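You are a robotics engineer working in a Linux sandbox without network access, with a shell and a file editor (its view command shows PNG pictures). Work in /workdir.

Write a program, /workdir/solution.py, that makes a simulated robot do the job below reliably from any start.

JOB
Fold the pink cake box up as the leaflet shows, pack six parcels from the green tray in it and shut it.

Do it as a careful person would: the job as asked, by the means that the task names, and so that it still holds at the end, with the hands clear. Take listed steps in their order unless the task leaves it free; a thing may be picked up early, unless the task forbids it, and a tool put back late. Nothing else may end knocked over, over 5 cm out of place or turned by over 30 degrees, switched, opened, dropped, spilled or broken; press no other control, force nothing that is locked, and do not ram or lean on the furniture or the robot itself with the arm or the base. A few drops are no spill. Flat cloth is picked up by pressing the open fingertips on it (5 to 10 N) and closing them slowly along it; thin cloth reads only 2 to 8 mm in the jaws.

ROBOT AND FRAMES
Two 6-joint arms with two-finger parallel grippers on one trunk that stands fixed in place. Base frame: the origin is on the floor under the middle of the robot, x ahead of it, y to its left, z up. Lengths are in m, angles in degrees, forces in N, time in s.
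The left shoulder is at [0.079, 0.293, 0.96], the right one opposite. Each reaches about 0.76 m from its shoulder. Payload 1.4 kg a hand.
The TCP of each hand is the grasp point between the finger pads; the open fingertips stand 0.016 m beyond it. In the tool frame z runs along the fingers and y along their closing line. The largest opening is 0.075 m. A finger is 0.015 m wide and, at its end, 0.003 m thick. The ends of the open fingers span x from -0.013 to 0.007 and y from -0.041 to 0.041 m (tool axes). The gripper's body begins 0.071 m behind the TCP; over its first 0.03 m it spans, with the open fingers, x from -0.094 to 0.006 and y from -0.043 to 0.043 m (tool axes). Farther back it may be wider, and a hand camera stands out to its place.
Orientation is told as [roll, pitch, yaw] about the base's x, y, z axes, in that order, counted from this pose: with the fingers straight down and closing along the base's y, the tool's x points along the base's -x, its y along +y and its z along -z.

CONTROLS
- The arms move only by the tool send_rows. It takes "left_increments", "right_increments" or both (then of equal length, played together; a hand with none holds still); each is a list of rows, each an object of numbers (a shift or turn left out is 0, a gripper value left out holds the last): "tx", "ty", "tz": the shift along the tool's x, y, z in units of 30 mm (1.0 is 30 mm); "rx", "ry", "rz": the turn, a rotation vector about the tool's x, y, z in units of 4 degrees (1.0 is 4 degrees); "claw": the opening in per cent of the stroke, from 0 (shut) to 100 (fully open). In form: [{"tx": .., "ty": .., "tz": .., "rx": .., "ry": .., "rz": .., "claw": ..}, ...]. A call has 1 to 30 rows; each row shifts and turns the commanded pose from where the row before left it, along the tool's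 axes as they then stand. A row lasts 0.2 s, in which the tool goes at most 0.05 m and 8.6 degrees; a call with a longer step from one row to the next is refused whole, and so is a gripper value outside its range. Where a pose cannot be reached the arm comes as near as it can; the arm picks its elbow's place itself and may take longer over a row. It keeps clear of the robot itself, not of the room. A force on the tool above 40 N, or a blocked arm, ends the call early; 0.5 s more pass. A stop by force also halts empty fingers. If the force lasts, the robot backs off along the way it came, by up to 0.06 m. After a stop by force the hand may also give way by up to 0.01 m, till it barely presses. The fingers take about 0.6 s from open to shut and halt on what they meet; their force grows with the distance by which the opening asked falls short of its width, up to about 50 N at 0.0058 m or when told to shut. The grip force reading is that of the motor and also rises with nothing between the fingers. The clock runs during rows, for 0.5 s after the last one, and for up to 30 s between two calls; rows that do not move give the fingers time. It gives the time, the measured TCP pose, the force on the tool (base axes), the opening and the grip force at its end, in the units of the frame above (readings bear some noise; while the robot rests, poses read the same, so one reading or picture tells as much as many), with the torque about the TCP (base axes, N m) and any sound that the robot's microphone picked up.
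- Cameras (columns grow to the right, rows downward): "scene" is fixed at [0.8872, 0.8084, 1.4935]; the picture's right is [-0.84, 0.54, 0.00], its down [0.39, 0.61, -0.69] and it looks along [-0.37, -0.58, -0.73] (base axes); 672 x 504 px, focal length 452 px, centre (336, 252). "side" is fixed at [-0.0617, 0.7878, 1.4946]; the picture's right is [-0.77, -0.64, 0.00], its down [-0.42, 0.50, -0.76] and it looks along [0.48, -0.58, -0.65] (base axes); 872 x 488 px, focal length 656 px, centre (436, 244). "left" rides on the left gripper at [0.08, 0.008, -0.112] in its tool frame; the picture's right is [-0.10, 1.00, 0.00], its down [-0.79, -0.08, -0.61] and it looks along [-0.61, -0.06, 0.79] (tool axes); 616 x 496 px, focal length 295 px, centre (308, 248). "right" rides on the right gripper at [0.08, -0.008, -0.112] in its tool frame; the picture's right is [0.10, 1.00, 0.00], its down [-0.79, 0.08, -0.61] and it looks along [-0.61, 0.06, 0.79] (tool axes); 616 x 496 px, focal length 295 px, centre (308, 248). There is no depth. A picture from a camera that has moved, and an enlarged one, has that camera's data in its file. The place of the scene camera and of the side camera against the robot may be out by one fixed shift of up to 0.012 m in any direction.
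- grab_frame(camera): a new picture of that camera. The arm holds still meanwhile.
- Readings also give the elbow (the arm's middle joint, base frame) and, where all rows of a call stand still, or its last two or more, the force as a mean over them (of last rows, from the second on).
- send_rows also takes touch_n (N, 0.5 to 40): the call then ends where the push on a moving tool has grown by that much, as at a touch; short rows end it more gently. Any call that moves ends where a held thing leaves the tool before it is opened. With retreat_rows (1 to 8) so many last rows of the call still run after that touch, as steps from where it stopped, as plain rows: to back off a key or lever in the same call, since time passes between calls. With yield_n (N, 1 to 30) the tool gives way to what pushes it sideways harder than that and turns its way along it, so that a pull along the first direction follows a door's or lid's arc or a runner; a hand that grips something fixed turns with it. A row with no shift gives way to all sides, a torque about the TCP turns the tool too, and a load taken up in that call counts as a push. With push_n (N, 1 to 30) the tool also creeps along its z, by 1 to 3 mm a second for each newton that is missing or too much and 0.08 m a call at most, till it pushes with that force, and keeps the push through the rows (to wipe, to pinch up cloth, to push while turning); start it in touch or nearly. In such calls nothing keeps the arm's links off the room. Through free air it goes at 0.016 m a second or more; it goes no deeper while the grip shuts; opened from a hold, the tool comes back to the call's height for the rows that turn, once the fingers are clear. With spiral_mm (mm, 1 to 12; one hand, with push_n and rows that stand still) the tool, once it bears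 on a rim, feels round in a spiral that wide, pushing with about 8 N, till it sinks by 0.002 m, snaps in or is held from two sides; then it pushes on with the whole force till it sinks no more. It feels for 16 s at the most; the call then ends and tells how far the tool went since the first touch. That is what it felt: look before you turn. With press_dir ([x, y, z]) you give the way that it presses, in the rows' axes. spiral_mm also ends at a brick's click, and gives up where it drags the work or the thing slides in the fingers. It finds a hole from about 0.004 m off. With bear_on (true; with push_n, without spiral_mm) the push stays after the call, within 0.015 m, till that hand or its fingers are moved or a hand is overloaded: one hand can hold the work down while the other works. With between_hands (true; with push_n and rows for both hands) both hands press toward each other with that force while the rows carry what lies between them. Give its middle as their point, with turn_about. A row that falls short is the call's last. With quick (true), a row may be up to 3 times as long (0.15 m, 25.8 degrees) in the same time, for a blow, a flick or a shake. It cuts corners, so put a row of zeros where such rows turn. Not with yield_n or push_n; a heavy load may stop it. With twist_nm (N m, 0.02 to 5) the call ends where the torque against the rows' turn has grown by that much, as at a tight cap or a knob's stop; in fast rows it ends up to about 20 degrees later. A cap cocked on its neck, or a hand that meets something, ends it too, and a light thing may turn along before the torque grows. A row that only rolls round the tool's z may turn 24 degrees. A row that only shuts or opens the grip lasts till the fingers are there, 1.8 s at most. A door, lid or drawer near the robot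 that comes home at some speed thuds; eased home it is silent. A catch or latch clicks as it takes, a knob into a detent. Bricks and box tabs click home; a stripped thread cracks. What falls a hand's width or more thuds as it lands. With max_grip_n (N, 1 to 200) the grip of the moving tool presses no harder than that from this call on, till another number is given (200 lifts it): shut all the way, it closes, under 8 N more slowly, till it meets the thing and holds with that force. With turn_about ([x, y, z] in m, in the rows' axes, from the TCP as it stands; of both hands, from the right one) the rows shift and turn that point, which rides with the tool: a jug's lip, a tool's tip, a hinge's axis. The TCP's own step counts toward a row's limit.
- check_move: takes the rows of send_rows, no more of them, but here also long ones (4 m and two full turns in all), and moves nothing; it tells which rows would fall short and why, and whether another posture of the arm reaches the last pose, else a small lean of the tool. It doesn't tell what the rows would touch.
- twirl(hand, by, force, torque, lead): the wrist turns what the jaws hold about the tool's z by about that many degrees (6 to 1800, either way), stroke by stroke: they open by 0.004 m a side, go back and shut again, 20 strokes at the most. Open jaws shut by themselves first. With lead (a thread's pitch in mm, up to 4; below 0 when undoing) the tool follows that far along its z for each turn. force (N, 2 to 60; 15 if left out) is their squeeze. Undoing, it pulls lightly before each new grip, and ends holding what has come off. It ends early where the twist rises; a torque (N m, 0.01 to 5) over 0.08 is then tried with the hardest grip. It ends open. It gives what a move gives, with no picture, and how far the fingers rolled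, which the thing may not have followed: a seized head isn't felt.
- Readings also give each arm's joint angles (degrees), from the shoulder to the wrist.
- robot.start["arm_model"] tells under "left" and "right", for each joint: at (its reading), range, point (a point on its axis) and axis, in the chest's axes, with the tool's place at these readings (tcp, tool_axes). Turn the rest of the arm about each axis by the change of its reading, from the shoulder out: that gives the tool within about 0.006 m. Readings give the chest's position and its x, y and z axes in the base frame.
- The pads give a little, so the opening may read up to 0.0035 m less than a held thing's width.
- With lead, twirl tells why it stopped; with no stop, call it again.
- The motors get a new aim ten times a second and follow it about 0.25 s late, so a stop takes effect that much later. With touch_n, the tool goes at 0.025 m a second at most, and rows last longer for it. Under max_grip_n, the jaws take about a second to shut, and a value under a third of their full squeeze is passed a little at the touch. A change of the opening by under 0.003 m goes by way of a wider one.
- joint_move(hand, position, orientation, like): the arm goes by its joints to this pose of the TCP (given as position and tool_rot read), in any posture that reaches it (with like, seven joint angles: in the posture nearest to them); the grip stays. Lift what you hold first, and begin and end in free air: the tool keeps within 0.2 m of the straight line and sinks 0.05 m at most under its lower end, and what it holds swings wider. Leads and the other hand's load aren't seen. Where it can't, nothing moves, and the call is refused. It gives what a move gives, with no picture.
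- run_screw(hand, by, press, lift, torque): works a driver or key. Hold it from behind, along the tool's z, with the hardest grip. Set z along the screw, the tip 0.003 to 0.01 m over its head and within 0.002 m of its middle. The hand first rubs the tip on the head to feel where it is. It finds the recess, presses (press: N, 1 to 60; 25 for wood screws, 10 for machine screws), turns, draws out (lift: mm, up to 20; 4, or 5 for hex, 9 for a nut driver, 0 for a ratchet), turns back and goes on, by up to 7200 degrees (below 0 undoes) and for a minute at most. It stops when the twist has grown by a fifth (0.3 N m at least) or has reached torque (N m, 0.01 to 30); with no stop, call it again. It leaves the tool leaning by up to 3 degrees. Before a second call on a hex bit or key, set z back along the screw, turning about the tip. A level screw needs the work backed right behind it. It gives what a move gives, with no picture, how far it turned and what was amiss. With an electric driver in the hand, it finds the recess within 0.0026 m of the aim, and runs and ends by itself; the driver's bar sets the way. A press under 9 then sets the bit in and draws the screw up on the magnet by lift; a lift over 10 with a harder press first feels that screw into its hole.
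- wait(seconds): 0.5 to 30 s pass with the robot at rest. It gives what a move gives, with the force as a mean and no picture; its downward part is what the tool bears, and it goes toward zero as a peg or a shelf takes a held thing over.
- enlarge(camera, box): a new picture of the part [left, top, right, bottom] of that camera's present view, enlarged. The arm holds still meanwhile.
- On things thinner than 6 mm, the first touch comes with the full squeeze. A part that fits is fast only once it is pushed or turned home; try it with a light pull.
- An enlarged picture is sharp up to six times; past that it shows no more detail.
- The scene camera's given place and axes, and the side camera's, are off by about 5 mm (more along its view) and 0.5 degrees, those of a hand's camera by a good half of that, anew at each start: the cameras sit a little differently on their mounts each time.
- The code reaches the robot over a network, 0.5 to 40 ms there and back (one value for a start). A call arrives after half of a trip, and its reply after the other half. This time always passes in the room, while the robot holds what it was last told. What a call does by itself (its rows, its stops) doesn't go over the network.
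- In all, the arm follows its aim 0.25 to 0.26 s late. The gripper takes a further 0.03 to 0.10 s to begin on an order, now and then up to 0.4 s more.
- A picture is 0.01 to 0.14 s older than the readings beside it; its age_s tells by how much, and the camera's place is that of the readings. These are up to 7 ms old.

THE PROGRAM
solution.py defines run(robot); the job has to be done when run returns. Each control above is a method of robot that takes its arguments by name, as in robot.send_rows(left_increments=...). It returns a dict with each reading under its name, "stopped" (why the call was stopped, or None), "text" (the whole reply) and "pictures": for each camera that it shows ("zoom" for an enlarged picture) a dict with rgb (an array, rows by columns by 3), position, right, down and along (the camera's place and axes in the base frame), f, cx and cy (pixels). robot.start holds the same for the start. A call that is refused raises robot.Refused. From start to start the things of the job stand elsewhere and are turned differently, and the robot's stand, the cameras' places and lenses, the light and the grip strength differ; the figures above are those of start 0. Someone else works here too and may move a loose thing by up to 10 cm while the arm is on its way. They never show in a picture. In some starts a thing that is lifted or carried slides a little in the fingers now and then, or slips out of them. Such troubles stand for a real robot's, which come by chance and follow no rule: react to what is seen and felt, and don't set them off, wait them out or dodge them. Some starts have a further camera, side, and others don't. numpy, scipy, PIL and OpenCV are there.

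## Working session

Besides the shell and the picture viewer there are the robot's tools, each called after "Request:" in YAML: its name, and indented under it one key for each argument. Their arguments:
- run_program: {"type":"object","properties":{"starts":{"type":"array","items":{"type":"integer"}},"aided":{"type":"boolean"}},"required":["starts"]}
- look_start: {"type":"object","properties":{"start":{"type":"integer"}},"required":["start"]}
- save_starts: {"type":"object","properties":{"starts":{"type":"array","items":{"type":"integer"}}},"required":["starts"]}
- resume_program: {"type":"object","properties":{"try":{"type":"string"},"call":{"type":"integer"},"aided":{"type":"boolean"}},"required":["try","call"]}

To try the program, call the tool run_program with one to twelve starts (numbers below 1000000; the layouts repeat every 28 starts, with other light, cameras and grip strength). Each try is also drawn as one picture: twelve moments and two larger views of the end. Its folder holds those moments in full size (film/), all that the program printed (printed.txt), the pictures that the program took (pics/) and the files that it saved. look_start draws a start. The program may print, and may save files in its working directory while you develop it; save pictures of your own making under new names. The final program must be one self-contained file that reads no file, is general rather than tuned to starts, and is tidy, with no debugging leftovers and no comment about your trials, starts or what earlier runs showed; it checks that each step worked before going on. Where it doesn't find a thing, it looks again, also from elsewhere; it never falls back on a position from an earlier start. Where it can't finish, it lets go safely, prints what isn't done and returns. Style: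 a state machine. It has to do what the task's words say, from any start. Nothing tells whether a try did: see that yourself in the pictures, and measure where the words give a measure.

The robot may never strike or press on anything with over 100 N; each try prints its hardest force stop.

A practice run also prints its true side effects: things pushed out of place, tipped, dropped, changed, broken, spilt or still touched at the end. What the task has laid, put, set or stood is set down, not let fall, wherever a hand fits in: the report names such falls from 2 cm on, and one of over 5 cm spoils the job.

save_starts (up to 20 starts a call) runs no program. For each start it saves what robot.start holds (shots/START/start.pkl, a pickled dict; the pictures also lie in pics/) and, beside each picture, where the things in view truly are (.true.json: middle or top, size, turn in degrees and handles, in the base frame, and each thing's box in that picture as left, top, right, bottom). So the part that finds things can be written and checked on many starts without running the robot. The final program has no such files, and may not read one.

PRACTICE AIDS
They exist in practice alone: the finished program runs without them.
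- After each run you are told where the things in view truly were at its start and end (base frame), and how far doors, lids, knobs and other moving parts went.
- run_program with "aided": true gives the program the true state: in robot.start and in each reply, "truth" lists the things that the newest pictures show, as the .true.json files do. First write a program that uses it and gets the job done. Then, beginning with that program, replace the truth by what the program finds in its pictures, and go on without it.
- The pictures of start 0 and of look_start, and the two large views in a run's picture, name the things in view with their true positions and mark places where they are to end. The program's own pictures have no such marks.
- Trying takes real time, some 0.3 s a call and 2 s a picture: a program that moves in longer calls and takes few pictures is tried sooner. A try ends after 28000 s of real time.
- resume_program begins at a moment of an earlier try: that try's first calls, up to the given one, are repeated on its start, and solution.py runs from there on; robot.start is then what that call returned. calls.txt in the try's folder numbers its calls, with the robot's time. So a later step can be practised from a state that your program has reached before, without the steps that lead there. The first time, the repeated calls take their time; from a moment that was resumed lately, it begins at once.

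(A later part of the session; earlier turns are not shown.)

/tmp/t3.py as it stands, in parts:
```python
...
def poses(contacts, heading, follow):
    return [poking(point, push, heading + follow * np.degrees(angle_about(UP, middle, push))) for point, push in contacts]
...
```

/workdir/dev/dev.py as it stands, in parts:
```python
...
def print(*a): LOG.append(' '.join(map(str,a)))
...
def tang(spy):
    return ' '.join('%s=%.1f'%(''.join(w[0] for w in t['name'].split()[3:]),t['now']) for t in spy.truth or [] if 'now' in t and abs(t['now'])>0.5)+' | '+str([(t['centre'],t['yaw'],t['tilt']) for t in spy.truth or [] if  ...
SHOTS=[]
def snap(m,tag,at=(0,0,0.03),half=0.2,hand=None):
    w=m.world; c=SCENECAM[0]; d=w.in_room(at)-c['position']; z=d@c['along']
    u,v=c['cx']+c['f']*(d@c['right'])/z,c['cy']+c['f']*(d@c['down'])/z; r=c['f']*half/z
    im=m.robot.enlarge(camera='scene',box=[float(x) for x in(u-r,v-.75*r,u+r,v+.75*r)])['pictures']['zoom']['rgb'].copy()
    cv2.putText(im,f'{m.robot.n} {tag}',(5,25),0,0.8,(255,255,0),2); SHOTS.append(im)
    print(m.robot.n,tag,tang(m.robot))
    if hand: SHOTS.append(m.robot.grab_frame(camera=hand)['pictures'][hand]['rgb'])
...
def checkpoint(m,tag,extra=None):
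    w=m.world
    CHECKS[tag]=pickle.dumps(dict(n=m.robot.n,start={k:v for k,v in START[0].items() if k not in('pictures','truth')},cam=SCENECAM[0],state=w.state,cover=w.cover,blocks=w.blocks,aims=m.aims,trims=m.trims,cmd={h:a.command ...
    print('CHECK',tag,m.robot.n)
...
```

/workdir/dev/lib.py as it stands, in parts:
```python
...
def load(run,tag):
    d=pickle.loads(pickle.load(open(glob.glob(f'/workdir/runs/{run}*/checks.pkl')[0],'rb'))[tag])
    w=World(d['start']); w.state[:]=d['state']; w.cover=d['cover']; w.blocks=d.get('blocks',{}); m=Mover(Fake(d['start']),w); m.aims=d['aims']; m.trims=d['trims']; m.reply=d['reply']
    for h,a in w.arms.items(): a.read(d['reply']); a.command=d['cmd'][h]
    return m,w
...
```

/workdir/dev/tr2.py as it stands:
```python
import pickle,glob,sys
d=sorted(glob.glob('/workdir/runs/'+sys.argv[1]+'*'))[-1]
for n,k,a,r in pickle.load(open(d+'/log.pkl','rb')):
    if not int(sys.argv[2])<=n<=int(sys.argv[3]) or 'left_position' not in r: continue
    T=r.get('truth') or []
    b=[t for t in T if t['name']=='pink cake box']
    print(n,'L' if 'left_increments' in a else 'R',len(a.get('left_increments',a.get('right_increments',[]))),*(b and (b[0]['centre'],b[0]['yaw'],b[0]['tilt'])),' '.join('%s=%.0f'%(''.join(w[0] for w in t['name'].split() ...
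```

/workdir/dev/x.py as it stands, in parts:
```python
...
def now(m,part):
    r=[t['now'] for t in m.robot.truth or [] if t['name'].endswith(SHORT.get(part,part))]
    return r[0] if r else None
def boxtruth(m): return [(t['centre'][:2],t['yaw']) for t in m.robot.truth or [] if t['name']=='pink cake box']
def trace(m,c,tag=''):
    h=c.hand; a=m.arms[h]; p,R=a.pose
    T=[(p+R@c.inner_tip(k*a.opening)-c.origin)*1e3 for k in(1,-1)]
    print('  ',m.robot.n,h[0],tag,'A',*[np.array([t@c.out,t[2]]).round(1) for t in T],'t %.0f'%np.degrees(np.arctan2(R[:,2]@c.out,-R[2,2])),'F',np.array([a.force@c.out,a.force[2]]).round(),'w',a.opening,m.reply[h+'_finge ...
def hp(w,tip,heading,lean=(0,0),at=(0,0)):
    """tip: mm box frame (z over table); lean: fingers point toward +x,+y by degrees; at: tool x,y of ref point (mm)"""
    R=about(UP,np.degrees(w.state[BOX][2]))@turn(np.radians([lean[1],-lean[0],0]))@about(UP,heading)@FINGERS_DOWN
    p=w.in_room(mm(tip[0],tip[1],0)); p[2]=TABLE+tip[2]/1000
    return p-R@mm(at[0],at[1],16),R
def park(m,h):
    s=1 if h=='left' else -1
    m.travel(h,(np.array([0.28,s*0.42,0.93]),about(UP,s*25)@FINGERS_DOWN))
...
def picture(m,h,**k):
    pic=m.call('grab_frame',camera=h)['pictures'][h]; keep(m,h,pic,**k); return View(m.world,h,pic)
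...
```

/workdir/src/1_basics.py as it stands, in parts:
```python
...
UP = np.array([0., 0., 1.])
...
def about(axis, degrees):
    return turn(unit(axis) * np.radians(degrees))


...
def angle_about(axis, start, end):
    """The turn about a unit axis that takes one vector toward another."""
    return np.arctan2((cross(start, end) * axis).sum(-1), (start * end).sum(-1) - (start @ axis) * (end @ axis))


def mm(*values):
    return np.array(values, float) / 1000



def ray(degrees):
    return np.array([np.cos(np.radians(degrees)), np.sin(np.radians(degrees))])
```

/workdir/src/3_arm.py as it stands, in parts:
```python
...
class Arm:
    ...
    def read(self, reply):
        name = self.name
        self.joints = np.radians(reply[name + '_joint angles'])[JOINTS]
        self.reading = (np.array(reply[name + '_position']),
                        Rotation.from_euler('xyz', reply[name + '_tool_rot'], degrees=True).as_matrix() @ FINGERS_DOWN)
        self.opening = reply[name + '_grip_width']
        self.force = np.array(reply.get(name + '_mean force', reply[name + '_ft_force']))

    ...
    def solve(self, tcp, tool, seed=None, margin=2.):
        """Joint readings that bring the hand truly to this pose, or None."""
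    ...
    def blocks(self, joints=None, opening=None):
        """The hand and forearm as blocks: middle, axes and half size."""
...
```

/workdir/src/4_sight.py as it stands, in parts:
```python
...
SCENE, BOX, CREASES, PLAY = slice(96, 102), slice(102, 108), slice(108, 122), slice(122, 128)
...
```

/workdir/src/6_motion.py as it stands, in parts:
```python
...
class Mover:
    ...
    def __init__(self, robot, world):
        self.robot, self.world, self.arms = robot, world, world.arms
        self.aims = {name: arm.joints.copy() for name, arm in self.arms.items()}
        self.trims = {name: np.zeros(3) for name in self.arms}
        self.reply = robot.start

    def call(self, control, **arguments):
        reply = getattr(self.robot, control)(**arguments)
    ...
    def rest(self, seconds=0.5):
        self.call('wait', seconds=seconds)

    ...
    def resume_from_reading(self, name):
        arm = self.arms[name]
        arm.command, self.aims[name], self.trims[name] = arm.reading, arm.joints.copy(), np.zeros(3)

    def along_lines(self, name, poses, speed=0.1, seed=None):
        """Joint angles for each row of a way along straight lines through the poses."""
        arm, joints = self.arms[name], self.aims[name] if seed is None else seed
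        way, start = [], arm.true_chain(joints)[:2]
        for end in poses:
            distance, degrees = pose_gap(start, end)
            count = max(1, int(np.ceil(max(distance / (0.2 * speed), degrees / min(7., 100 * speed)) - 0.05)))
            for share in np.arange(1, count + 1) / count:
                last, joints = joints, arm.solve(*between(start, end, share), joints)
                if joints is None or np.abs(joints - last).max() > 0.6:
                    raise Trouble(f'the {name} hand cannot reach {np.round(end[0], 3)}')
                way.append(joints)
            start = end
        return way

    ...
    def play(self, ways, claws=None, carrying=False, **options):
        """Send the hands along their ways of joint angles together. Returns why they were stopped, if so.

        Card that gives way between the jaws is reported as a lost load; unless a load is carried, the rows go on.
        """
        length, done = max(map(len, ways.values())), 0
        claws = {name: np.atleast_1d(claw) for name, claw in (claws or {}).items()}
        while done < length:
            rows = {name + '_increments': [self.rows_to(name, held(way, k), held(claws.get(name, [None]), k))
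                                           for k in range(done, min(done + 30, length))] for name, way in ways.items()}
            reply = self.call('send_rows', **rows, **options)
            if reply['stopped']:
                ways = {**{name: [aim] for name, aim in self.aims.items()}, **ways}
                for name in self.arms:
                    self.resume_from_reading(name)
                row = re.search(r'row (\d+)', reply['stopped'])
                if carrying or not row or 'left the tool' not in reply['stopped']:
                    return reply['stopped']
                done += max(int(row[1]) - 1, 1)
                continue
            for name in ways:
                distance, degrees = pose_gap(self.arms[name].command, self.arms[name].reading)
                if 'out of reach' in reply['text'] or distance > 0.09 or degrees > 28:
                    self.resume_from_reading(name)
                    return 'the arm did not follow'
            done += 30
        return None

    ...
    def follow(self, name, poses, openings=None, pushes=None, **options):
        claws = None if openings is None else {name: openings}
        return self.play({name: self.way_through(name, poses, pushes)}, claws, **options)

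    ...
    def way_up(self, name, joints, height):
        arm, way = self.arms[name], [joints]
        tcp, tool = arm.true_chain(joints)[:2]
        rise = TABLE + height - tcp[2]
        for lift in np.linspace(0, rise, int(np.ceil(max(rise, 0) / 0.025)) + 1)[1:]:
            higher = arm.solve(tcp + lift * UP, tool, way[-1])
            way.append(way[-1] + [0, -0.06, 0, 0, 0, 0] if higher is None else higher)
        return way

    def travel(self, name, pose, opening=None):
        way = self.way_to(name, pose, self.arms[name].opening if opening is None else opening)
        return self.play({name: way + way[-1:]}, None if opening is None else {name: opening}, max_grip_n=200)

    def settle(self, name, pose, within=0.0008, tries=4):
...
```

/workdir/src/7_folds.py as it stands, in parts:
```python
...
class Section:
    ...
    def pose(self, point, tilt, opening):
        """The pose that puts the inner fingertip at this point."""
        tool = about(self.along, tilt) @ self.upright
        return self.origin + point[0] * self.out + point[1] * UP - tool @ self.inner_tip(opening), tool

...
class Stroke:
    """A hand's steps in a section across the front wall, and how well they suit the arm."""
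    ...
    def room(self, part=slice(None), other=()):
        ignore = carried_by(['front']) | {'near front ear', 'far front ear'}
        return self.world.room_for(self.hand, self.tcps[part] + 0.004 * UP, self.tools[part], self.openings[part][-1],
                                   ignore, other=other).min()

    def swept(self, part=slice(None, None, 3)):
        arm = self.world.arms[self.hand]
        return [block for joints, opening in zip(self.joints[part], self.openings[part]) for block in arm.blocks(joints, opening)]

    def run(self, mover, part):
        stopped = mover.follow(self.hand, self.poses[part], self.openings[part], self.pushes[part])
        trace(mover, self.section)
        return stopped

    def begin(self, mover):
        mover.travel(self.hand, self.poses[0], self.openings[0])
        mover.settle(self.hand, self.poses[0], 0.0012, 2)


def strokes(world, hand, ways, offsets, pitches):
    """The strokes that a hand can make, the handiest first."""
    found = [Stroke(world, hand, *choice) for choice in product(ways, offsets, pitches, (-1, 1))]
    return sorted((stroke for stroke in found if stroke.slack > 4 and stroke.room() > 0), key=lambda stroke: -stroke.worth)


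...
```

Request:
resume_program:
  try: "054_start18"
  call: 296
  aided: true

```text
start 18: the program ran to its end; ended at 709 s after 69 calls; force stops 0; side effects: cake box front is still touched; cake box inner is still touched; cake box left side is still touched; picture: runs/055_start18/film.png
truly, at the start (base frame, m): pink cake box middle [0.433, 0.112, 0.721], turned 5.0 degrees; parcel middle [0.474, -0.32, 0.733], turned 89.0 degrees; pink cake box inside top [0.433, 0.114, 0.723], turned 5.0 degrees; parcel middle [0.481, -0.227, 0.733], turned 82.0 degrees; parcel middle [0.396, -0.315, 0.733], turned 84.0 degrees; parcel middle [0.403, -0.221, 0.733], turned 91.0 degrees; parcel middle [0.318, -0.309, 0.733], turned 88.0 degrees; parcel middle [0.325, -0.215, 0.733], turned 83.0 degrees; pink cake box left front ear middle [0.324, -0.01, 0.721], turned to -0.0 degrees (shut 90.0, open 0.0); pink cake box left side middle [0.315, 0.102, 0.721], turned to 0.0 degrees (shut 90.0, open 0.0); pink cake box front wall middle [0.443, 0.001, 0.721], turned to -0.0 degrees (shut 90.0, open 0.0); pink cake box wall top middle [0.445, -0.026, 0.721], turned to -0.0 degrees (shut 90.0, open 0.0); pink cake box inner wall middle [0.448, -0.054, 0.721], turned to -0.0 degrees (shut 90.0, open 0.0); pink cake box left back ear middle [0.305, 0.212, 0.721], turned to 0.0 degrees (shut 90.0, open 0.0); green tray middle [0.399, -0.268, 0.726], turned 86.0 degrees; pink cake box back wall middle [0.424, 0.223, 0.721], turned to -0.0 degrees (shut 90.0, open 0.0)
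truly, at the end (base frame, m): pink cake box middle [0.489, 0.106, 0.769], turned -87.0 degrees; parcel middle [0.474, -0.32, 0.733], turned 89.0 degrees; pink cake box inside top [0.49, 0.105, 0.77], turned -87.0 degrees; parcel middle [0.481, -0.227, 0.733], turned 82.0 degrees; parcel middle [0.396, -0.315, 0.733], turned 84.0 degrees; parcel middle [0.403, -0.221, 0.733], turned 91.0 degrees; parcel middle [0.318, -0.309, 0.733], turned 88.0 degrees; parcel middle [0.325, -0.215, 0.733], turned 83.0 degrees; pink cake box left front ear middle [0.402, 0.149, 0.82], turned to 89.6 degrees (shut 90.0, open 0.0); pink cake box inner wall middle [0.409, 0.089, 0.793], turned to 110.0 degrees (shut 90.0, open 0.0); pink cake box front wall middle [0.403, 0.09, 0.79], turned to 90.0 degrees (shut 90.0, open 0.0); pink cake box wall top middle [0.406, 0.079, 0.813], turned to 70.1 degrees (shut 90.0, open 0.0); pink cake box left side middle [0.484, 0.18, 0.833], turned to 88.3 degrees (shut 90.0, open 0.0); pink cake box right front ear middle [0.409, 0.032, 0.761], turned to 89.6 degrees (shut 90.0, open 0.0); pink cake box left back ear middle [0.569, 0.16, 0.822], turned to 88.5 degrees (shut 90.0, open 0.0); pink cake box right side middle [0.494, 0.011, 0.749], turned to 90.7 degrees (shut 90.0, open 0.0)
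truly, parts that move: pink cake box left front ear turns from 90 (shut) to 0 (open) degrees: -0 at the start, -10.6 to 156.3 on the way, 89.6 at the end; pink cake box left side turns from 90 (shut) to 0 (open) degrees: 0 at the start, 0 to 91.6 on the way, 88.3 at the end; pink cake box front wall turns from 90 (shut) to 0 (open) degrees: -0 at the start, -3.3 to 90.5 on the way, 90 at the end; pink cake box wall top turns from 90 (shut) to 0 (open) degrees: -0 at the start, -0.5 to 98.4 on the way, 70.1 at the end; pink cake box inner wall turns from 90 (shut) to 0 (open) degrees: -0 at the start, -0.1 to 110.7 on the way, 110 at the end; pink cake box left back ear turns from 90 (shut) to 0 (open) degrees: 0 at the start, -9.9 to 156.7 on the way, 88.5 at the end; pink cake box back wall turns from 90 (shut) to 0 (open) degrees: -0 at the start, -1.4 to 0.8 on the way, 0.1 at the end; pink cake box right side turns from 90 (shut) to 0 (open) degrees: 90.3 at the start, 89.8 to 92.1 on the way, 90.7 at the end
```

```bash
cd /workdir; ./p
```

```text
/workdir/runs/055_start18
far front ear (1, 0, 24, np.float64(157.0)) [-0.07 -0.17  0.02] [ 0.46  0.31 -0.83]
=> 89.1 91.2 [([0.406, 0.154], 2.0)]
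312 fit 0.71 218 [400.2 154.2] 2.0 [([0.406, 0.154], 2.0)] {}
CHECK ears 312
nip inner s 0 p 24 f -1 inset 23 t 36
   316 l touch A [-23.6   1.1] [50.2 -2.4] t -2 F [-4. 15.] w 0.0739 0.0 = 0.4 0.4 0.0 -0.4
   317 l shut A [-21.1  -2.1] [43.6 -5.1] t -2 F [ 2. 23.] w 0.0647 5.8 = 0.3 0.3 -0.1 0.3
   318 l 36/58 A [-21.4  -2.8] [24.  30.2] t 36 F [ 8. 15.] w 0.0561 6.9 = 38.3 38.3 -0.1 13.9
322 fit 0.72 220 [400.1 158.2] 2.3 [([0.407, 0.156], 2.0)] {'inner': (15.1, 13.3)}
   328 r  A [68.8 19.3] [110.8   1.8] t -23 F [2. 2.] w 0.0455 0.0 = -0.0 13.3 -0.0 1.1
   329 r  A [53.1 19.5] [94.7  1.3] t -24 F [6. 1.] w 0.0455 0.8 = -0.0 13.3 -0.0 1.0
   330 r  A [44.2 46.9] [85.8 28.6] t -24 F [ 3. -3.] w 0.0455 1.3 = 8.0 22.7 8.0 7.0
   331 r  A [ 6.1 89.2] [47.8 71.2] t -23 F [6. 2.] w 0.0455 1.4 = 36.9 30.9 36.9 12.0
   332 r  A [-53.9  96.3] [-12.5  77.4] t -25 F [5. 3.] w 0.0455 0.1 = 86.1 25.9 86.1 9.4
   333 r  A [ 47.5 110.5] [89.5 93. ] t -23 F [-1. -2.] w 0.0455 0.0 = 43.5 15.4 43.5 2.6
CHECK lifted 334
(-0.068, 0, -1, -42) (0.06, 12, -1, 26) [-0.    0.03  0.02] [ 0.35 -0.14 -0.93]
   340 r  A [-11.  72.] [18. 49.] t -39 F [1. 4.] w 0.037 0.2 = 90.5 21.8 90.5 7.3
   341 r  A [-22.9  63. ] [20.8 28.3] t -38 F [3. 8.] w 0.0558 1.2 = 90.5 36.4 90.5 22.9
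   342 r  A [-29.1  48.7] [15.6 12.6] t -39 F [2. 6.] w 0.0574 1.8 = 90.5 37.4 90.5 55.9
   343 r  A [-25.9  38.2] [10.9  9.2] t -38 F [2. 7.] w 0.0469 2.0 = 87.5 34.6 87.5 83.9
   344 r unpinned A [-26.2  37.5] [10.8  8.7] t -38 F [2. 6.] w 0.0469 1.8 = 88.3 33.3 88.3 86.7
   348 l  A [-41.6  33.9] [ 9.8 57.2] t 24 F [-1.  3.] w 0.0564 0.0 = 88.1 31.5 88.1 91.8
   349 l away A [-41.7  33.8] [ 9.7 57.1] t 24 F [-1.  3.] w 0.0564 0.1 = 86.6 26.9 86.6 91.3
CHECK mid 349
   350 l  A [-28.7  34.3] [25.3 36.3] t 3 F [-0.  2.] w 0.0541 0.0 = 86.0 28.7 86.0 88.1
   351 l  A [-26.9  29.6] [10.4 30.7] t 2 F [2. 7.] w 0.0373 0.6 = 90.5 30.2 90.5 96.0
   352 l  A [-19.8  17.4] [ 7.3 18.1] t 2 F [1. 8.] w 0.0271 3.1 = 90.5 53.0 90.5 98.4
   353 l  A [-15.8  15.5] [ 6.3 15.9] t 1 F [ 1. 15.] w 0.0221 10.5 = 89.2 62.8 89.2 96.0
   354 l  A [-9.1 15.3] [ 3.8 15.3] t -0 F [-1. 20.] w 0.0129 27.2 = 90.4 102.3 90.4 70.4
   355 l sq A [-6.4 15.1] [ 2.2 15.1] t 0 F [ 0. 19.] w 0.0086 36.8 = 90.0 110.7 90.0 69.4
   356 l ease A [-6.1 16.9] [ 4.1 16.9] t 0 F [-0.  1.] w 0.0102 9.8 = 89.8 108.4 89.8 69.6
   357 l down A [-8.7 13. ] [ 3.5 13. ] t -0 F [-0. 25.] w 0.0122 14.9 = 89.9 105.1 89.9 69.7
   358 l sq A [-6.4 12.5] [ 2.2 12.5] t -0 F [-2. 23.] w 0.0086 37.6 = 90.0 110.3 90.0 69.8
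   359 l open A [-20.5  10.1] [15.1  9.8] t -0 F [-0. -1.] w 0.0356 0.1 = 87.3 81.5 87.3 68.7
   360 l up A [-17.4  78. ] [18.6 78.1] t 0 F [-0. -3.] w 0.036 2.1 = 86.8 77.7 86.8 67.4
lfe=89.6 iw=110.0 fw=90.0 wt=70.1 ls=88.3 rfe=89.6 lbe=88.5 rs=90.7 | [([0.489, 0.106, 0.769], -87.0, 26)]
CHECK front 364
365 front lfe=89.6 iw=110.0 fw=90.0 wt=70.1 ls=88.3 rfe=89.6 lbe=88.5 rs=90.7 | [([0.489, 0.106, 0.769], -87.0, 26)]
```

```bash
cd /workdir
cat > dev/e18.py <<'E'
def experiment(m,extra):
    w=m.world; T=14
    def st(out,up,back,f=(0,0)): return (mm(out,up),T,float(mm(back-out,50.6-up)@ray(T)),np.array(f,float),0.)
    steps=[(mm(-35,34),20,.056,np.array([-1,-4.]),0.),st(-35,32,14,(-1,-4)),st(-35,29,8,(0,-4)),st(-34,26,2,(0,-4)),st(-32,22,2,(0,-3)),st(-27,18,2,(0,-2)),st(-22,16,2),st(-17,16,1.5),st(-12,16.5,0.5),st(-8,17,-1),st(-8,17,-1)]
    comb=Stroke(w,'left',steps,*extra)
    ps=[(mm(-10,up),-42,0.,np.array([0,-f],float),0.) for up,f in ((85,0),(70,0),(60,0),(56,0),(53,5),(53,10),(52,15),(52,20),(52,25))]
    press=max(strokes(w,'right',[ps],(-0.068,-0.05),range(-24,37,12)),key=lambda s:min(s.room(other=comb.swept(slice(-1,None))),.015)*1000+s.worth)
    print(press.section.offset,press.section.pitch,press.room(other=comb.swept(slice(-1,None))))
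    for part in (slice(0,4),slice(4,7),slice(7,9),slice(9,None)): comb.run(m,part)
    c=comb.section
    press.begin(m); checkpoint(m,'ready',extra)
    press.run(m,slice(1,4))
    for k in range(4,9): press.run(m,slice(k,k+1))
    trace(m,c,'L')
    for g in (12,8,5):
        m.follow('left',[comb.poses[-1]]*5,[0.],max_grip_n=g); trace(m,c,'grip %d'%g)
        if now(m,'rim')>80: break
    snap(m,'press',at=(0,-0.08,0.03),half=.12)
    m.follow('right',press.poses[:4][::-1]); trace(m,press.section,'off')
    P=[c.pose(mm(*t),ti,o) for t,ti,o in (((-14,20),12,.034),((-22,22),8,.05),((-30,24),4,.066),((-34,26),0,.074),((-34,26),0,.074),((-34,45),0,.074),((-34,65),0,.074),((-34,90),0,.074))]
    park(m,'right')
    m.follow('left',P[:5],[.034,.05,.066,.074],max_grip_n=200); trace(m,c,'open')
    m.follow('left',P[5:]); trace(m,c,'up')
    m.travel('left',hp(w,(0,0,90),-90),0.); m.rest(); SHOTS.append(picture(m,'left').rgb); print(tang(m.robot))
    checkpoint(m,'front'); snap(m,'front')
E
./b e18 055_start18 mid
```

```text
resume call 349
```

Request:
resume_program:
  try: "055_start18"
  call: 349
  aided: true

```text
start 18: the program ran to its end; ended at 717 s after 23 calls; force stops 0; side effects: none; picture: runs/056_start18/film.png
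truly, at the start (base frame, m): pink cake box middle [0.433, 0.112, 0.721], turned 5.0 degrees; parcel middle [0.474, -0.32, 0.733], turned 89.0 degrees; pink cake box inside top [0.433, 0.114, 0.723], turned 5.0 degrees; parcel middle [0.481, -0.227, 0.733], turned 82.0 degrees; parcel middle [0.396, -0.315, 0.733], turned 84.0 degrees; parcel middle [0.403, -0.221, 0.733], turned 91.0 degrees; parcel middle [0.318, -0.309, 0.733], turned 88.0 degrees; parcel middle [0.325, -0.215, 0.733], turned 83.0 degrees; pink cake box left front ear middle [0.324, -0.01, 0.721], turned to -0.0 degrees (shut 90.0, open 0.0); pink cake box left side middle [0.315, 0.102, 0.721], turned to 0.0 degrees (shut 90.0, open 0.0); pink cake box front wall middle [0.443, 0.001, 0.721], turned to -0.0 degrees (shut 90.0, open 0.0); pink cake box wall top middle [0.445, -0.026, 0.721], turned to -0.0 degrees (shut 90.0, open 0.0); pink cake box inner wall middle [0.448, -0.054, 0.721], turned to -0.0 degrees (shut 90.0, open 0.0); pink cake box left back ear middle [0.305, 0.212, 0.721], turned to 0.0 degrees (shut 90.0, open 0.0); green tray middle [0.399, -0.268, 0.726], turned 86.0 degrees; pink cake box back wall middle [0.424, 0.223, 0.721], turned to -0.0 degrees (shut 90.0, open 0.0)
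truly, at the end (base frame, m): pink cake box middle [0.415, 0.148, 0.721], turned 5.0 degrees; parcel middle [0.474, -0.32, 0.733], turned 89.0 degrees; pink cake box inside top [0.415, 0.15, 0.723], turned 5.0 degrees; parcel middle [0.481, -0.227, 0.733], turned 82.0 degrees; parcel middle [0.396, -0.315, 0.733], turned 84.0 degrees; parcel middle [0.403, -0.221, 0.733], turned 91.0 degrees; parcel middle [0.318, -0.309, 0.733], turned 88.0 degrees; parcel middle [0.325, -0.215, 0.733], turned 83.0 degrees; pink cake box inner wall middle [0.423, 0.052, 0.781], turned to 34.9 degrees (shut 90.0, open 0.0); pink cake box left side middle [0.32, 0.14, 0.746], turned to 88.3 degrees (shut 90.0, open 0.0); pink cake box wall top middle [0.425, 0.032, 0.763], turned to 57.0 degrees (shut 90.0, open 0.0); pink cake box left back ear middle [0.34, 0.227, 0.747], turned to 85.7 degrees (shut 90.0, open 0.0); pink cake box right side middle [0.509, 0.156, 0.746], turned to 91.0 degrees (shut 90.0, open 0.0); pink cake box left front ear middle [0.356, 0.059, 0.747], turned to 88.6 degrees (shut 90.0, open 0.0); pink cake box right back ear middle [0.474, 0.237, 0.746], turned to 88.5 degrees (shut 90.0, open 0.0); pink cake box right front ear middle [0.487, 0.07, 0.746], turned to 89.1 degrees (shut 90.0, open 0.0)
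truly, parts that move: pink cake box left front ear turns from 90 (shut) to 0 (open) degrees: -0 at the start, -0 to 91.1 on the way, 88.6 at the end; pink cake box left side turns from 90 (shut) to 0 (open) degrees: 0 at the start, 0 to 90 on the way, 88.3 at the end; pink cake box front wall turns from 90 (shut) to 0 (open) degrees: -0 at the start, -0.6 to 90.5 on the way, 50.4 at the end; pink cake box wall top turns from 90 (shut) to 0 (open) degrees: -0 at the start, -0.5 to 96.8 on the way, 57 at the end; pink cake box inner wall turns from 90 (shut) to 0 (open) degrees: -0 at the start, -0 to 63.9 on the way, 34.9 at the end; pink cake box left back ear turns from 90 (shut) to 0 (open) degrees: 0 at the start, 0 to 89.6 on the way, 85.7 at the end; pink cake box back wall turns from 90 (shut) to 0 (open) degrees: -0 at the start, -2.6 to 0.1 on the way, 0 at the end; pink cake box right back ear turns from 90 (shut) to 0 (open) degrees: 89.1 at the start, 88.5 to 89.1 on the way, 88.5 at the end
```

```bash
cd /workdir; ./p
```

```text
/workdir/runs/056_start18
-0.068 0 -0.002950026618952358
   350 l  A [-21.7  35.9] [17.4 47.9] t 17 F [-3. 23.] w 0.0409 1.8 = 84.9 34.2 84.9 86.9
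   351 l  A [ 4.6 29. ] [35.6 41. ] t 21 F [ 2. 15.] w 0.0333 6.4 = 88.3 63.8 88.3 89.6
   352 l  A [17.1 30.5] [35.8 38. ] t 22 F [ 2. 12.] w 0.0201 1.1 = 88.7 63.9 88.7 95.7
   353 l  A [16.4 29.3] [30.4 34.5] t 20 F [ 0. 10.] w 0.0149 0.2 = 88.7 62.4 88.7 96.7
  > 354 right hand out of reach, approached as far as the arm can: row 5 (row 5: joint 4 at its end (1 is at the shoulder); short by 0.013 m and 0.0 degrees)
CHECK ready 356
   357 r  A [-9.7 55.7] [-9.7 55.7] t -41 F [-1.  1.] w 0.0 40.0 = 88.7 62.3 88.7 96.8
   358 r  A [-7. 43.] [-7. 43.] t -40 F [2. 0.] w 0.0 40.0 = 88.7 62.3 88.7 96.8
   359 r  A [-0.8 34.1] [-0.8 34.1] t -38 F [0. 2.] w 0.0 40.0 = 88.7 62.3 88.7 96.8
   360 r  A [ 4.2 26.1] [ 4.2 26.1] t -36 F [0. 4.] w 0.0 39.9 = 88.7 62.3 88.7 96.8
   361 r  A [ 5.1 23.9] [ 5.1 23.9] t -36 F [1. 9.] w 0.0 39.9 = 88.7 62.3 88.7 96.8
   362 r  A [ 5.8 22.1] [ 5.8 22.1] t -37 F [-0. 14.] w 0.0 39.5 = 88.7 62.4 88.7 96.8
   362 l L A [12.3 27. ] [26.4 31.8] t 19 F [2. 6.] w 0.0149 0.0 = 88.7 62.4 88.7 96.8
   363 l grip 12 A [12.8 26.7] [12.8 26.7] t 17 F [1. 7.] w 0.0 4.0 = 88.7 62.7 88.7 96.5
364 press rfe=89.6 lfe=89.5 iw=62.7 wt=96.5 fw=88.7 ls=90.0 rs=91.0 lbe=86.9 rbe=88.6 bw=-1.5 | [([0.417, 0.117, 0.791], 4.0, 54)]
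   365 r off A [-10.3  77. ] [-10.3  77. ] t -41 F [ 1. -2.] w 0.0 40.0 = 88.7 62.9 88.7 96.4
  > 366 right hand out of reach, approached as far as the arm can: row 9 (row 9: the arm can't take that pose from this posture; short by 0.022 m and 2.0 degrees)
   367 l open A [-30.6  27.8] [43.  28.8] t 1 F [-3.  2.] w 0.0736 0.1 = 85.1 46.5 85.1 81.6
   368 l up A [-31.   87.1] [42.6 88. ] t 1 F [-0. -2.] w 0.0736 0.1 = 50.4 34.9 50.4 57.0
  > 369 left hand out of reach, approached as far as the arm can: row 26 (row 26: the arm would meet the other arm; short by 0.02 m and 0.0 degrees)
iw=34.9 ls=88.3 wt=57.0 lbe=85.7 rs=91.0 lfe=88.6 rbe=88.5 rfe=89.1 fw=50.4 | [([0.415, 0.148, 0.721], 5.0, 0)]
CHECK front 371
372 front iw=34.9 ls=88.3 wt=57.0 lbe=85.7 rs=91.0 lfe=88.6 rbe=88.5 rfe=89.1 fw=50.4 | [([0.415, 0.148, 0.721], 5.0, 0)]
```

```bash
cd /workdir; python3 dev/tr2.py 055 334 360 | cut -c1-200;  python3 dev/tr2.py 056 349 356 left | cut -c1-220
```

```text
334 L 5 [0.407, 0.156, 0.722] 2.0 0 iw=15 rbe=89 wt=3 lbe=89 rs=91 ls=88 fw=43
335 L 2 [0.407, 0.156, 0.722] 2.0 0 iw=15 lbe=89 rbe=89 wt=3 ls=88 rs=91 fw=43
336 L 5 [0.407, 0.156, 0.721] 2.0 0 iw=15 lbe=89 rbe=89 wt=3 ls=88 rs=91 fw=43
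337 R 4 [0.407, 0.156, 0.721] 2.0 0 lbe=89 rbe=89 iw=15 ls=88 rs=91 wt=3 rfe=89
338 R 2 [0.407, 0.156, 0.721] 2.0 0 lbe=89 rbe=89 iw=15 ls=88 rs=91 wt=3 rfe=89
339 R 2 [0.407, 0.156, 0.721] 2.0 0 lbe=89 rbe=89 iw=15 ls=88 rs=91 wt=3 rfe=89
340 R 11 [0.407, 0.156, 0.721] 2.0 0 rfe=90 wt=7 iw=22 lbe=89 rbe=89 fw=90 ls=88
341 R 4 [0.407, 0.156, 0.721] 2.0 0 rfe=90 wt=23 iw=36 fw=90 lbe=89 rbe=89 ls=88
342 R 3 [0.407, 0.156, 0.721] 2.0 0 rfe=90 wt=56 fw=90 iw=37 lbe=89 rbe=89 rs=91
343 R 4 [0.407, 0.156, 0.721] 2.0 0 rfe=90 wt=84 fw=88 iw=35 lbe=89 rbe=89 rs=91
344 L 5 [0.407, 0.156, 0.721] 2.0 0 rfe=90 wt=87 fw=88 iw=33 rbe=89 lbe=89 rs=91
345 L 11 [0.407, 0.156, 0.721] 2.0 0 rfe=90 wt=90 fw=88 iw=32 lfe=91 rs=91 ls=89 lbe=89
346 L 2 [0.407, 0.156, 0.721] 2.0 0 rfe=90 wt=90 fw=88 iw=32 lfe=91 rs=91 ls=89 lbe=89
347 L 2 [0.407, 0.156, 0.721] 2.0 0 rfe=90 wt=91 fw=88 iw=32 lfe=91 rs=91 ls=89 lbe=89
348 L 5 [0.407, 0.156, 0.721] 2.0 0 rfe=90 lfe=90 fw=88 wt=92 iw=32 ls=89 rs=91 lbe=89
349 R 5 [0.407, 0.155, 0.721] 2.0 0 lfe=89 iw=27 wt=91 ls=90 fw=87 rfe=90 lbe=89 rs=91
350 L 3 [0.415, 0.141, 0.721] 5.0 0 lfe=89 iw=29 wt=88 ls=89 fw=86 rfe=90 lbe=89 rs=91
351 L 3 [0.415, 0.148, 0.721] 4.0 0 lfe=90 wt=96 iw=30 ls=90 fw=90 rfe=90 lbe=89 rs=91
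352 L 3 [0.416, 0.151, 0.721] 3.0 0 lfe=90 iw=53 fw=90 wt=98 ls=90 rfe=90 lbe=89 rs=91
353 L 2 [0.416, 0.152, 0.721] 3.0 0 lfe=90 iw=63 fw=89 wt=96 ls=90 rfe=90 lbe=89 rs=91
354 L 3 [0.416, 0.154, 0.721] 3.0 0 lfe=90 iw=102 fw=90 wt=70 ls=89 rfe=90 lbe=89 rs=91
355 L 3 [0.418, 0.154, 0.722] 2.0 0 lfe=90 iw=111 fw=90 wt=69 ls=88 rfe=90 lbe=89 rs=91
356 L 3 [0.418, 0.153, 0.722] 2.0 0 lfe=90 iw=108 fw=90 wt=70 ls=88 rfe=90 lbe=89 rs=91
357 L 2 [0.418, 0.153, 0.721] 2.0 0 lfe=90 iw=105 fw=90 wt=70 ls=88 rfe=90 lbe=89 rs=91
358 L 3 [0.419, 0.153, 0.722] 2.0 0 lfe=90 iw=110 fw=90 wt=70 ls=88 rfe=90 lbe=89 rs=91
359 L 3 [0.42, 0.146, 0.722] 3.0 0 lfe=89 ls=88 iw=82 fw=87 wt=69 rfe=90 lbe=89 rs=91
360 L 4 [0.422, 0.138, 0.767] 2.0 11 lfe=89 ls=88 iw=78 fw=87 wt=67 rfe=90 lbe=89 rs=91
350 L 4 [0.412, 0.145, 0.727] 4.0 4 lfe=89 iw=34 wt=87 ls=90 fw=85 rfe=89 lbe=89 rs=91 bw=-2 rbe=89 l [346, 70, 782] [-19, -12, 2] [-3, 3, 23] [-0.18, 0.07, -0.21] 0.0409
351 L 3 [0.413, 0.132, 0.765] 4.0 31 lfe=90 iw=64 ls=90 wt=90 fw=88 rfe=90 lbe=89 rs=91 bw=-3 rbe=89 l [348, 49, 775] [-24, -12, 4] [-2, -2, 15] [-0.12, 0.07, -0.05] 0.0333
352 L 2 [0.414, 0.126, 0.78] 5.0 43 lfe=90 ls=90 wt=96 iw=64 fw=89 rfe=90 lbe=89 rs=91 bw=-2 rbe=89 l [350, 43, 774] [-24, -12, 4] [-2, -2, 12] [-0.1, 0.11, 0.01] 0.0201
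353 L 2 [0.416, 0.123, 0.785] 4.0 48 lfe=90 ls=90 iw=62 wt=97 fw=89 rfe=90 lbe=89 rs=91 bw=-2 rbe=89 l [351, 45, 772] [-22, -13, 4] [-3, 0, 10] [-0.13, 0.06, -0.05] 0.0149
354 R 20 [0.416, 0.123, 0.785] 4.0 48 lfe=90 ls=90 iw=62 wt=97 fw=89 rfe=90 lbe=89 rs=91 bw=-2 rbe=89 l [352, 46, 772] [-22, -13, 4] [-2, -2, 10] [-0.1, 0.04, -0.02] 0.0149
355 R 10 [0.416, 0.123, 0.786] 4.0 49 lfe=90 rs=91 ls=90 iw=62 wt=97 fw=89 rfe=90 rbe=89 lbe=89 bw=-2 l=-2 l [352, 46, 772] [-22, -13, 4] [-2, -2, 11] [-0.1, 0.06, -0.05] 0.0149
356 R 2 [0.416, 0.123, 0.786] 4.0 49 lfe=90 rs=91 ls=90 iw=62 wt=97 fw=89 rfe=90 rbe=89 lbe=89 bw=-2 l=-2 l [352, 46, 771] [-22, -13, 4] [-1, 0, 10] [-0.06, 0.02, -0.02] 0.0149
```

View /workdir/pics/shots0.png

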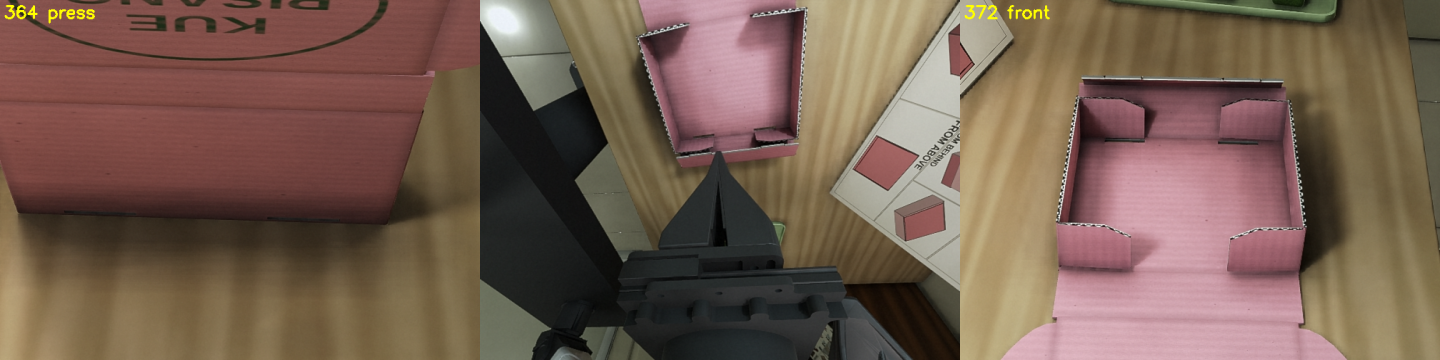

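```bash
cd /workdir; cat > /tmp/a.py <<'E'
import sys; sys.path.insert(0,'/workdir/dev')
from lib import *
m,w=load('055_start18','mid'); a=w.arms['right']
print(np.degrees(a.limits).T, np.degrees(a.joints), np.degrees(m.aims['right']), m.trims)
L=pickle.load(open('/workdir/runs/056_start18/log.pkl','rb'))
for n,k,ar,r in L:
    if n in (353,354,365,366): print(n,r['right_joint angles'],r['right_position'],r['right_tool_rot'])
E
python3 /tmp/a.py
```

```text
[[-148.  -88.    2.  -88.    2. -118.]
 [ 173.  118.  175.   88.  178.  118.]] [21.2 58.  57.6 50.4 55.5 23.4] [19.88 54.16 66.17 43.22 50.33 21.79] {'left': array([-0., -0.,  0.]), 'right': array([0.01, 0.01, 0.02])}
353 [21.2, 57.9, 0.0, 57.8, 51.0, 55.2, 22.7] [0.4842, -0.0192, 0.8433] [36.9, 0.2, 2.7]
354 [21.8, 64.9, 0.0, 17.6, 82.3, 55.2, 22.7] [0.4908, -0.0105, 0.9588] [37.5, -1.7, 3.3]
365 [29.8, 66.3, 0.0, 51.1, 39.9, 53.7, 33.8] [0.4766, 0.0749, 0.8136] [42.0, -0.9, 3.1]
366 [29.5, 59.7, 0.0, 15.8, 70.2, 53.6, 34.0] [0.4793, 0.0736, 1.0324] [47.4, -11.1, 2.2]
```

```bash
cd /workdir
python3 - <<'E'
p='/workdir/src/6_motion.py'; s=open(p).read()
s=s.replace("""        self.reply = robot.start

    def call""","""        self.reply, self.adrift = robot.start, set()

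    def call""")
s=s.replace("""    def along_lines(self""","""    def realign(self, name):
        \"\"\"After a row that fell short, the commanded pose is unknown; a move by the joints sets it afresh.\"\"\"
        self.resume_from_reading(name)
        command, reply = self.arms[name].command, self.reply
        try:
            self.call('joint_move', hand=name, position=reply[name + '_position'],
                      orientation=reply[name + '_tool_rot'], like=reply[name + '_joint angles'])
        except self.robot.Refused:
            self.adrift.add(name)
            return
        self.arms[name].command = command
        self.adrift.discard(name)

    def along_lines(self""")
s=s.replace("""                    self.resume_from_reading(name)
                    return 'the arm did not follow'""","""                    self.realign(name)
                    return 'the arm did not follow'""")
s=s.replace("""    def travel(self, name, pose, opening=None):
""","""    def travel(self, name, pose, opening=None):
        if name in self.adrift:
            self.realign(name)
""")
s=s.replace("""            higher = arm.solve(tcp + lift * UP, tool, way[-1])
""","""            higher = arm.solve(tcp + lift * UP, tool, way[-1], np.array([3, 3, 20, 3, 3, 3]))
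""")
open(p,'w').write(s)
E
cat > dev/e18.py <<'E'
def experiment(m,extra):
    w=m.world; m.realign('right'); print(m.reply['text'][:300])
    def st(out,up,back,f=(0,0),T=0): return (mm(out,up),T,float(back-out)/1000,np.array(f,float),0.)
    steps=[st(-37,34,25,(0,-4),T) for T in (19,12,6,0)]+[st(-35,31,20,(0,-4)),st(-35,29,10,(0,-4)),st(-34,26,3,(0,-4)),st(-32,22,2,(0,-3)),st(-27,18,2,(0,-2)),st(-22,16,2),st(-17,16,1.5),st(-12,16.5,0.5),st(-8,17,-1),st(-8,17,-3.5),st(-8,17,-3.5)]
    comb=Stroke(w,'left',steps,*extra); c=comb.section
    for part in (slice(0,4),slice(4,7),slice(7,10),slice(10,12),slice(12,None)): comb.run(m,part)
    m.follow('left',[comb.poses[-1]]*3,[.0087]); trace(m,c,'ease')
    checkpoint(m,'squeezed',extra)
    a=w.arms['left']; p,R=a.pose; d=(p+R@mm(0,0,6)-c.origin)@c.out+0.0033
    yaw=np.degrees(angle_about(UP,c.out,c.flip*R[:,1])); print('shift',d*1e3,yaw,boxtruth(m))
    w.state[BOX][3:]=c.origin+d*c.out+about(UP,yaw)@(w.box_place-c.origin); w.state[BOX][2]+=np.radians(yaw); print(w.box_place*1e3,np.degrees(w.state[BOX][2]))
    ps=lambda T:[(mm(-10,up),T,0.,np.array([0,-f],float),0.) for up,f in ((75,0),(66,0),(60,0),(56,0),(53,5),(53,10),(52,15),(52,20),(52,25))]
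    press=max(strokes(w,'right',[ps(-45),ps(-55)],(-0.068,-0.05),range(-24,37,12)),key=lambda s:min(s.room(other=a.blocks()),.015)*1000+s.worth)
    print(press.section.offset,press.section.pitch,press.steps[0][1],press.room(other=a.blocks()))
    press.begin(m)
    press.run(m,slice(1,4))
    for k in range(4,9): press.run(m,slice(k,k+1))
    trace(m,c,'L')
    for g in (.0035,.0092,.005,.0097):
        if now(m,'rim')>80: break
        m.follow('left',[comb.poses[-1]]*5,[g]); trace(m,c,'grip %.4f'%g)
    snap(m,'press',at=(0,-0.08,0.03),half=.12)
    m.follow('right',press.poses[:4][::-1]); trace(m,press.section,'off')
    P=[c.pose(mm(*t),0,o) for t,o in (((-14,20),.034),((-22,22),.05),((-30,24),.066),((-34,26),.074),((-34,26),.074),((-34,45),.074),((-34,65),.074),((-34,90),.074))]
    park(m,'right')
    m.follow('left',P[:5],[.034,.05,.066,.074],max_grip_n=200); trace(m,c,'open')
    m.follow('left',P[5:]); trace(m,c,'up')
    m.travel('left',hp(w,(0,0,90),-90),0.); m.rest(); SHOTS.append(picture(m,'left').rgb); print(tang(m.robot))
    checkpoint(m,'front'); snap(m,'front')
E
./b e18 055_start18 mid
```

```text
resume call 349
```

Request:
resume_program:
  try: "055_start18"
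  call: 349
  aided: true

```text
start 18: the program ran to its end; ended at 722 s after 23 calls; force stops 0; side effects: none; picture: runs/057_start18/film.png
truly, at the start (base frame, m): pink cake box middle [0.433, 0.112, 0.721], turned 5.0 degrees; parcel middle [0.474, -0.32, 0.733], turned 89.0 degrees; pink cake box inside top [0.433, 0.114, 0.723], turned 5.0 degrees; parcel middle [0.481, -0.227, 0.733], turned 82.0 degrees; parcel middle [0.396, -0.315, 0.733], turned 84.0 degrees; parcel middle [0.403, -0.221, 0.733], turned 91.0 degrees; parcel middle [0.318, -0.309, 0.733], turned 88.0 degrees; parcel middle [0.325, -0.215, 0.733], turned 83.0 degrees; pink cake box left front ear middle [0.324, -0.01, 0.721], turned to -0.0 degrees (shut 90.0, open 0.0); pink cake box left side middle [0.315, 0.102, 0.721], turned to 0.0 degrees (shut 90.0, open 0.0); pink cake box front wall middle [0.443, 0.001, 0.721], turned to -0.0 degrees (shut 90.0, open 0.0); pink cake box wall top middle [0.445, -0.026, 0.721], turned to -0.0 degrees (shut 90.0, open 0.0); pink cake box inner wall middle [0.448, -0.054, 0.721], turned to -0.0 degrees (shut 90.0, open 0.0); pink cake box left back ear middle [0.305, 0.212, 0.721], turned to 0.0 degrees (shut 90.0, open 0.0); green tray middle [0.399, -0.268, 0.726], turned 86.0 degrees; pink cake box back wall middle [0.424, 0.223, 0.721], turned to -0.0 degrees (shut 90.0, open 0.0)
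truly, at the end (base frame, m): pink cake box middle [0.419, 0.157, 0.722], turned 1.0 degrees; parcel middle [0.474, -0.32, 0.733], turned 89.0 degrees; pink cake box inside top [0.419, 0.159, 0.723], turned 1.0 degrees; parcel middle [0.481, -0.227, 0.733], turned 82.0 degrees; parcel middle [0.396, -0.315, 0.733], turned 84.0 degrees; parcel middle [0.403, -0.221, 0.733], turned 91.0 degrees; parcel middle [0.318, -0.309, 0.733], turned 88.0 degrees; parcel middle [0.325, -0.215, 0.733], turned 83.0 degrees; pink cake box wall top middle [0.421, 0.074, 0.771], turned to 83.5 degrees (shut 90.0, open 0.0); pink cake box inner wall middle [0.421, 0.078, 0.747], turned to 95.6 degrees (shut 90.0, open 0.0); pink cake box left side middle [0.324, 0.156, 0.746], turned to 88.9 degrees (shut 90.0, open 0.0); pink cake box front wall middle [0.421, 0.071, 0.746], turned to 89.5 degrees (shut 90.0, open 0.0); pink cake box left front ear middle [0.355, 0.073, 0.747], turned to 89.6 degrees (shut 90.0, open 0.0); pink cake box left back ear middle [0.351, 0.24, 0.747], turned to 88.7 degrees (shut 90.0, open 0.0); pink cake box right side middle [0.513, 0.159, 0.746], turned to 90.9 degrees (shut 90.0, open 0.0); pink cake box right front ear middle [0.486, 0.075, 0.746], turned to 89.6 degrees (shut 90.0, open 0.0)
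truly, parts that move: pink cake box left front ear turns from 90 (shut) to 0 (open) degrees: -0 at the start, -0 to 90 on the way, 89.6 at the end; pink cake box left side turns from 90 (shut) to 0 (open) degrees: 0 at the start, 0 to 90 on the way, 88.9 at the end; pink cake box front wall turns from 90 (shut) to 0 (open) degrees: -0 at the start, -0 to 90.5 on the way, 89.5 at the end; pink cake box wall top turns from 90 (shut) to 0 (open) degrees: -0 at the start, -0 to 97.2 on the way, 83.5 at the end; pink cake box inner wall turns from 90 (shut) to 0 (open) degrees: -0 at the start, -0 to 108.5 on the way, 95.6 at the end; pink cake box left back ear turns from 90 (shut) to 0 (open) degrees: 0 at the start, 0 to 89.2 on the way, 88.7 at the end; pink cake box back wall turns from 90 (shut) to 0 (open) degrees: -0 at the start, -0.4 to 0.1 on the way, -0.2 at the end; pink cake box right side turns from 90 (shut) to 0 (open) degrees: 91 at the start, 90.9 to 91 on the way, 90.9 at the end
```

```bash
cd /workdir; ./p
```

```text
/workdir/runs/057_start18
time: 687.1
left_position: [0.3404, 0.0871, 0.7846]
left_tool_rot: [-26.5, -11.1, 5.2]
left_ft_force: [-0.4, -0.1, 3.5]
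left_moment: [0.05, 0.1, 0.0]
left_grip_width: 0.0564
left_finger_force: 0.1
left_joint angles: [25.6, 24.3, 0.0, 129.5, 3.0, 72.8, 31.7]
left_elbow: [0.1761, 0.2441, 1.201]
right_
   351 l  A [-30.5  35.2] [31.9 37.2] t 2 F [-1.  3.] w 0.0624 0.1 = 85.8 28.5 85.8 87.8
   352 l  A [-25.9  29.2] [11.1 30.4] t 2 F [2. 8.] w 0.037 1.3 = 90.5 30.4 90.5 96.3
   353 l  A [-18.5  20.3] [ 8.5 20.9] t 1 F [-2.  5.] w 0.0271 2.2 = 90.4 52.4 90.4 97.2
   354 l  A [-14.   20.5] [ 1.8 20.3] t -0 F [-1.  8.] w 0.0158 30.2 = 90.4 88.5 90.4 77.7
   355 l  A [-12.8  20.6] [ 1.4 20.5] t -0 F [ 4. 10.] w 0.0142 45.2 = 90.5 94.8 90.5 74.0
   356 l ease A [-12.8  21.8] [ 0.7 21.6] t -1 F [ 0. -0.] w 0.0135 3.0 = 89.2 101.1 89.2 71.1
CHECK squeezed 356
shift -2.5194303280191477 -0.9091981025698234 [([0.418, 0.156], 2.0)]
[401.44 159.85 721.5 ] 1.4182969365902223
-0.05 -12 -55 -0.005571310817272416
   358 r  A [-8.9 56.3] [-8.9 56.3] t -54 F [2. 1.] w 0.0 40.1 = 89.9 108.5 89.9 70.9
   359 r  A [-8.7 50.8] [-8.7 50.8] t -54 F [2. 5.] w 0.0 40.5 = 89.8 106.8 89.8 72.8
   360 r  A [-8.3 48.7] [-8.3 48.7] t -54 F [-2.  8.] w 0.0 40.4 = 89.6 101.1 89.6 78.8
  > 361 heard: click, click
   361 r  A [-7.7 46.9] [-7.7 46.9] t -55 F [-2. 12.] w 0.0 40.3 = 89.6 99.6 89.6 80.6
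   362 r  A [-7.7 45.4] [-7.7 45.4] t -55 F [ 1. 16.] w 0.0 39.5 = 89.6 99.6 89.6 80.7
   363 r  A [-7.  43.4] [-7.  43.4] t -55 F [-2. 21.] w 0.0 40.0 = 89.6 97.2 89.6 83.2
   363 l L A [-10.8  21.5] [-1.2 21.4] t -1 F [ 1. -1.] w 0.0096 5.2 = 89.6 97.2 89.6 83.2
364 press lfe=89.6 wt=83.3 rfe=89.6 fw=89.6 iw=97.2 ls=88.8 rs=90.9 lbe=88.7 rbe=88.3 | [([0.419, 0.158, 0.722], 1.0, 0)]
   365 r off A [-9.1 72.2] [-9.1 72.2] t -55 F [-3. -2.] w 0.0 40.1 = 89.5 96.3 89.5 84.1
   367 l open A [-36.   25.2] [37.9 24.5] t -0 F [-0. -2.] w 0.0739 0.0 = 89.5 95.6 89.5 83.5
   368 l up A [-31.5  87.6] [42.4 87.8] t 0 F [-1. -1.] w 0.0739 0.0 = 89.5 95.6 89.5 83.5
wt=83.5 iw=95.6 ls=88.9 fw=89.5 lfe=89.6 lbe=88.7 rs=90.9 rfe=89.6 rbe=88.3 | [([0.419, 0.157, 0.722], 1.0, 0)]
CHECK front 371
372 front wt=83.5 iw=95.6 ls=88.9 fw=89.5 lfe=89.6 lbe=88.7 rs=90.9 rfe=89.6 rbe=88.3 | [([0.419, 0.157, 0.722], 1.0, 0)]
```

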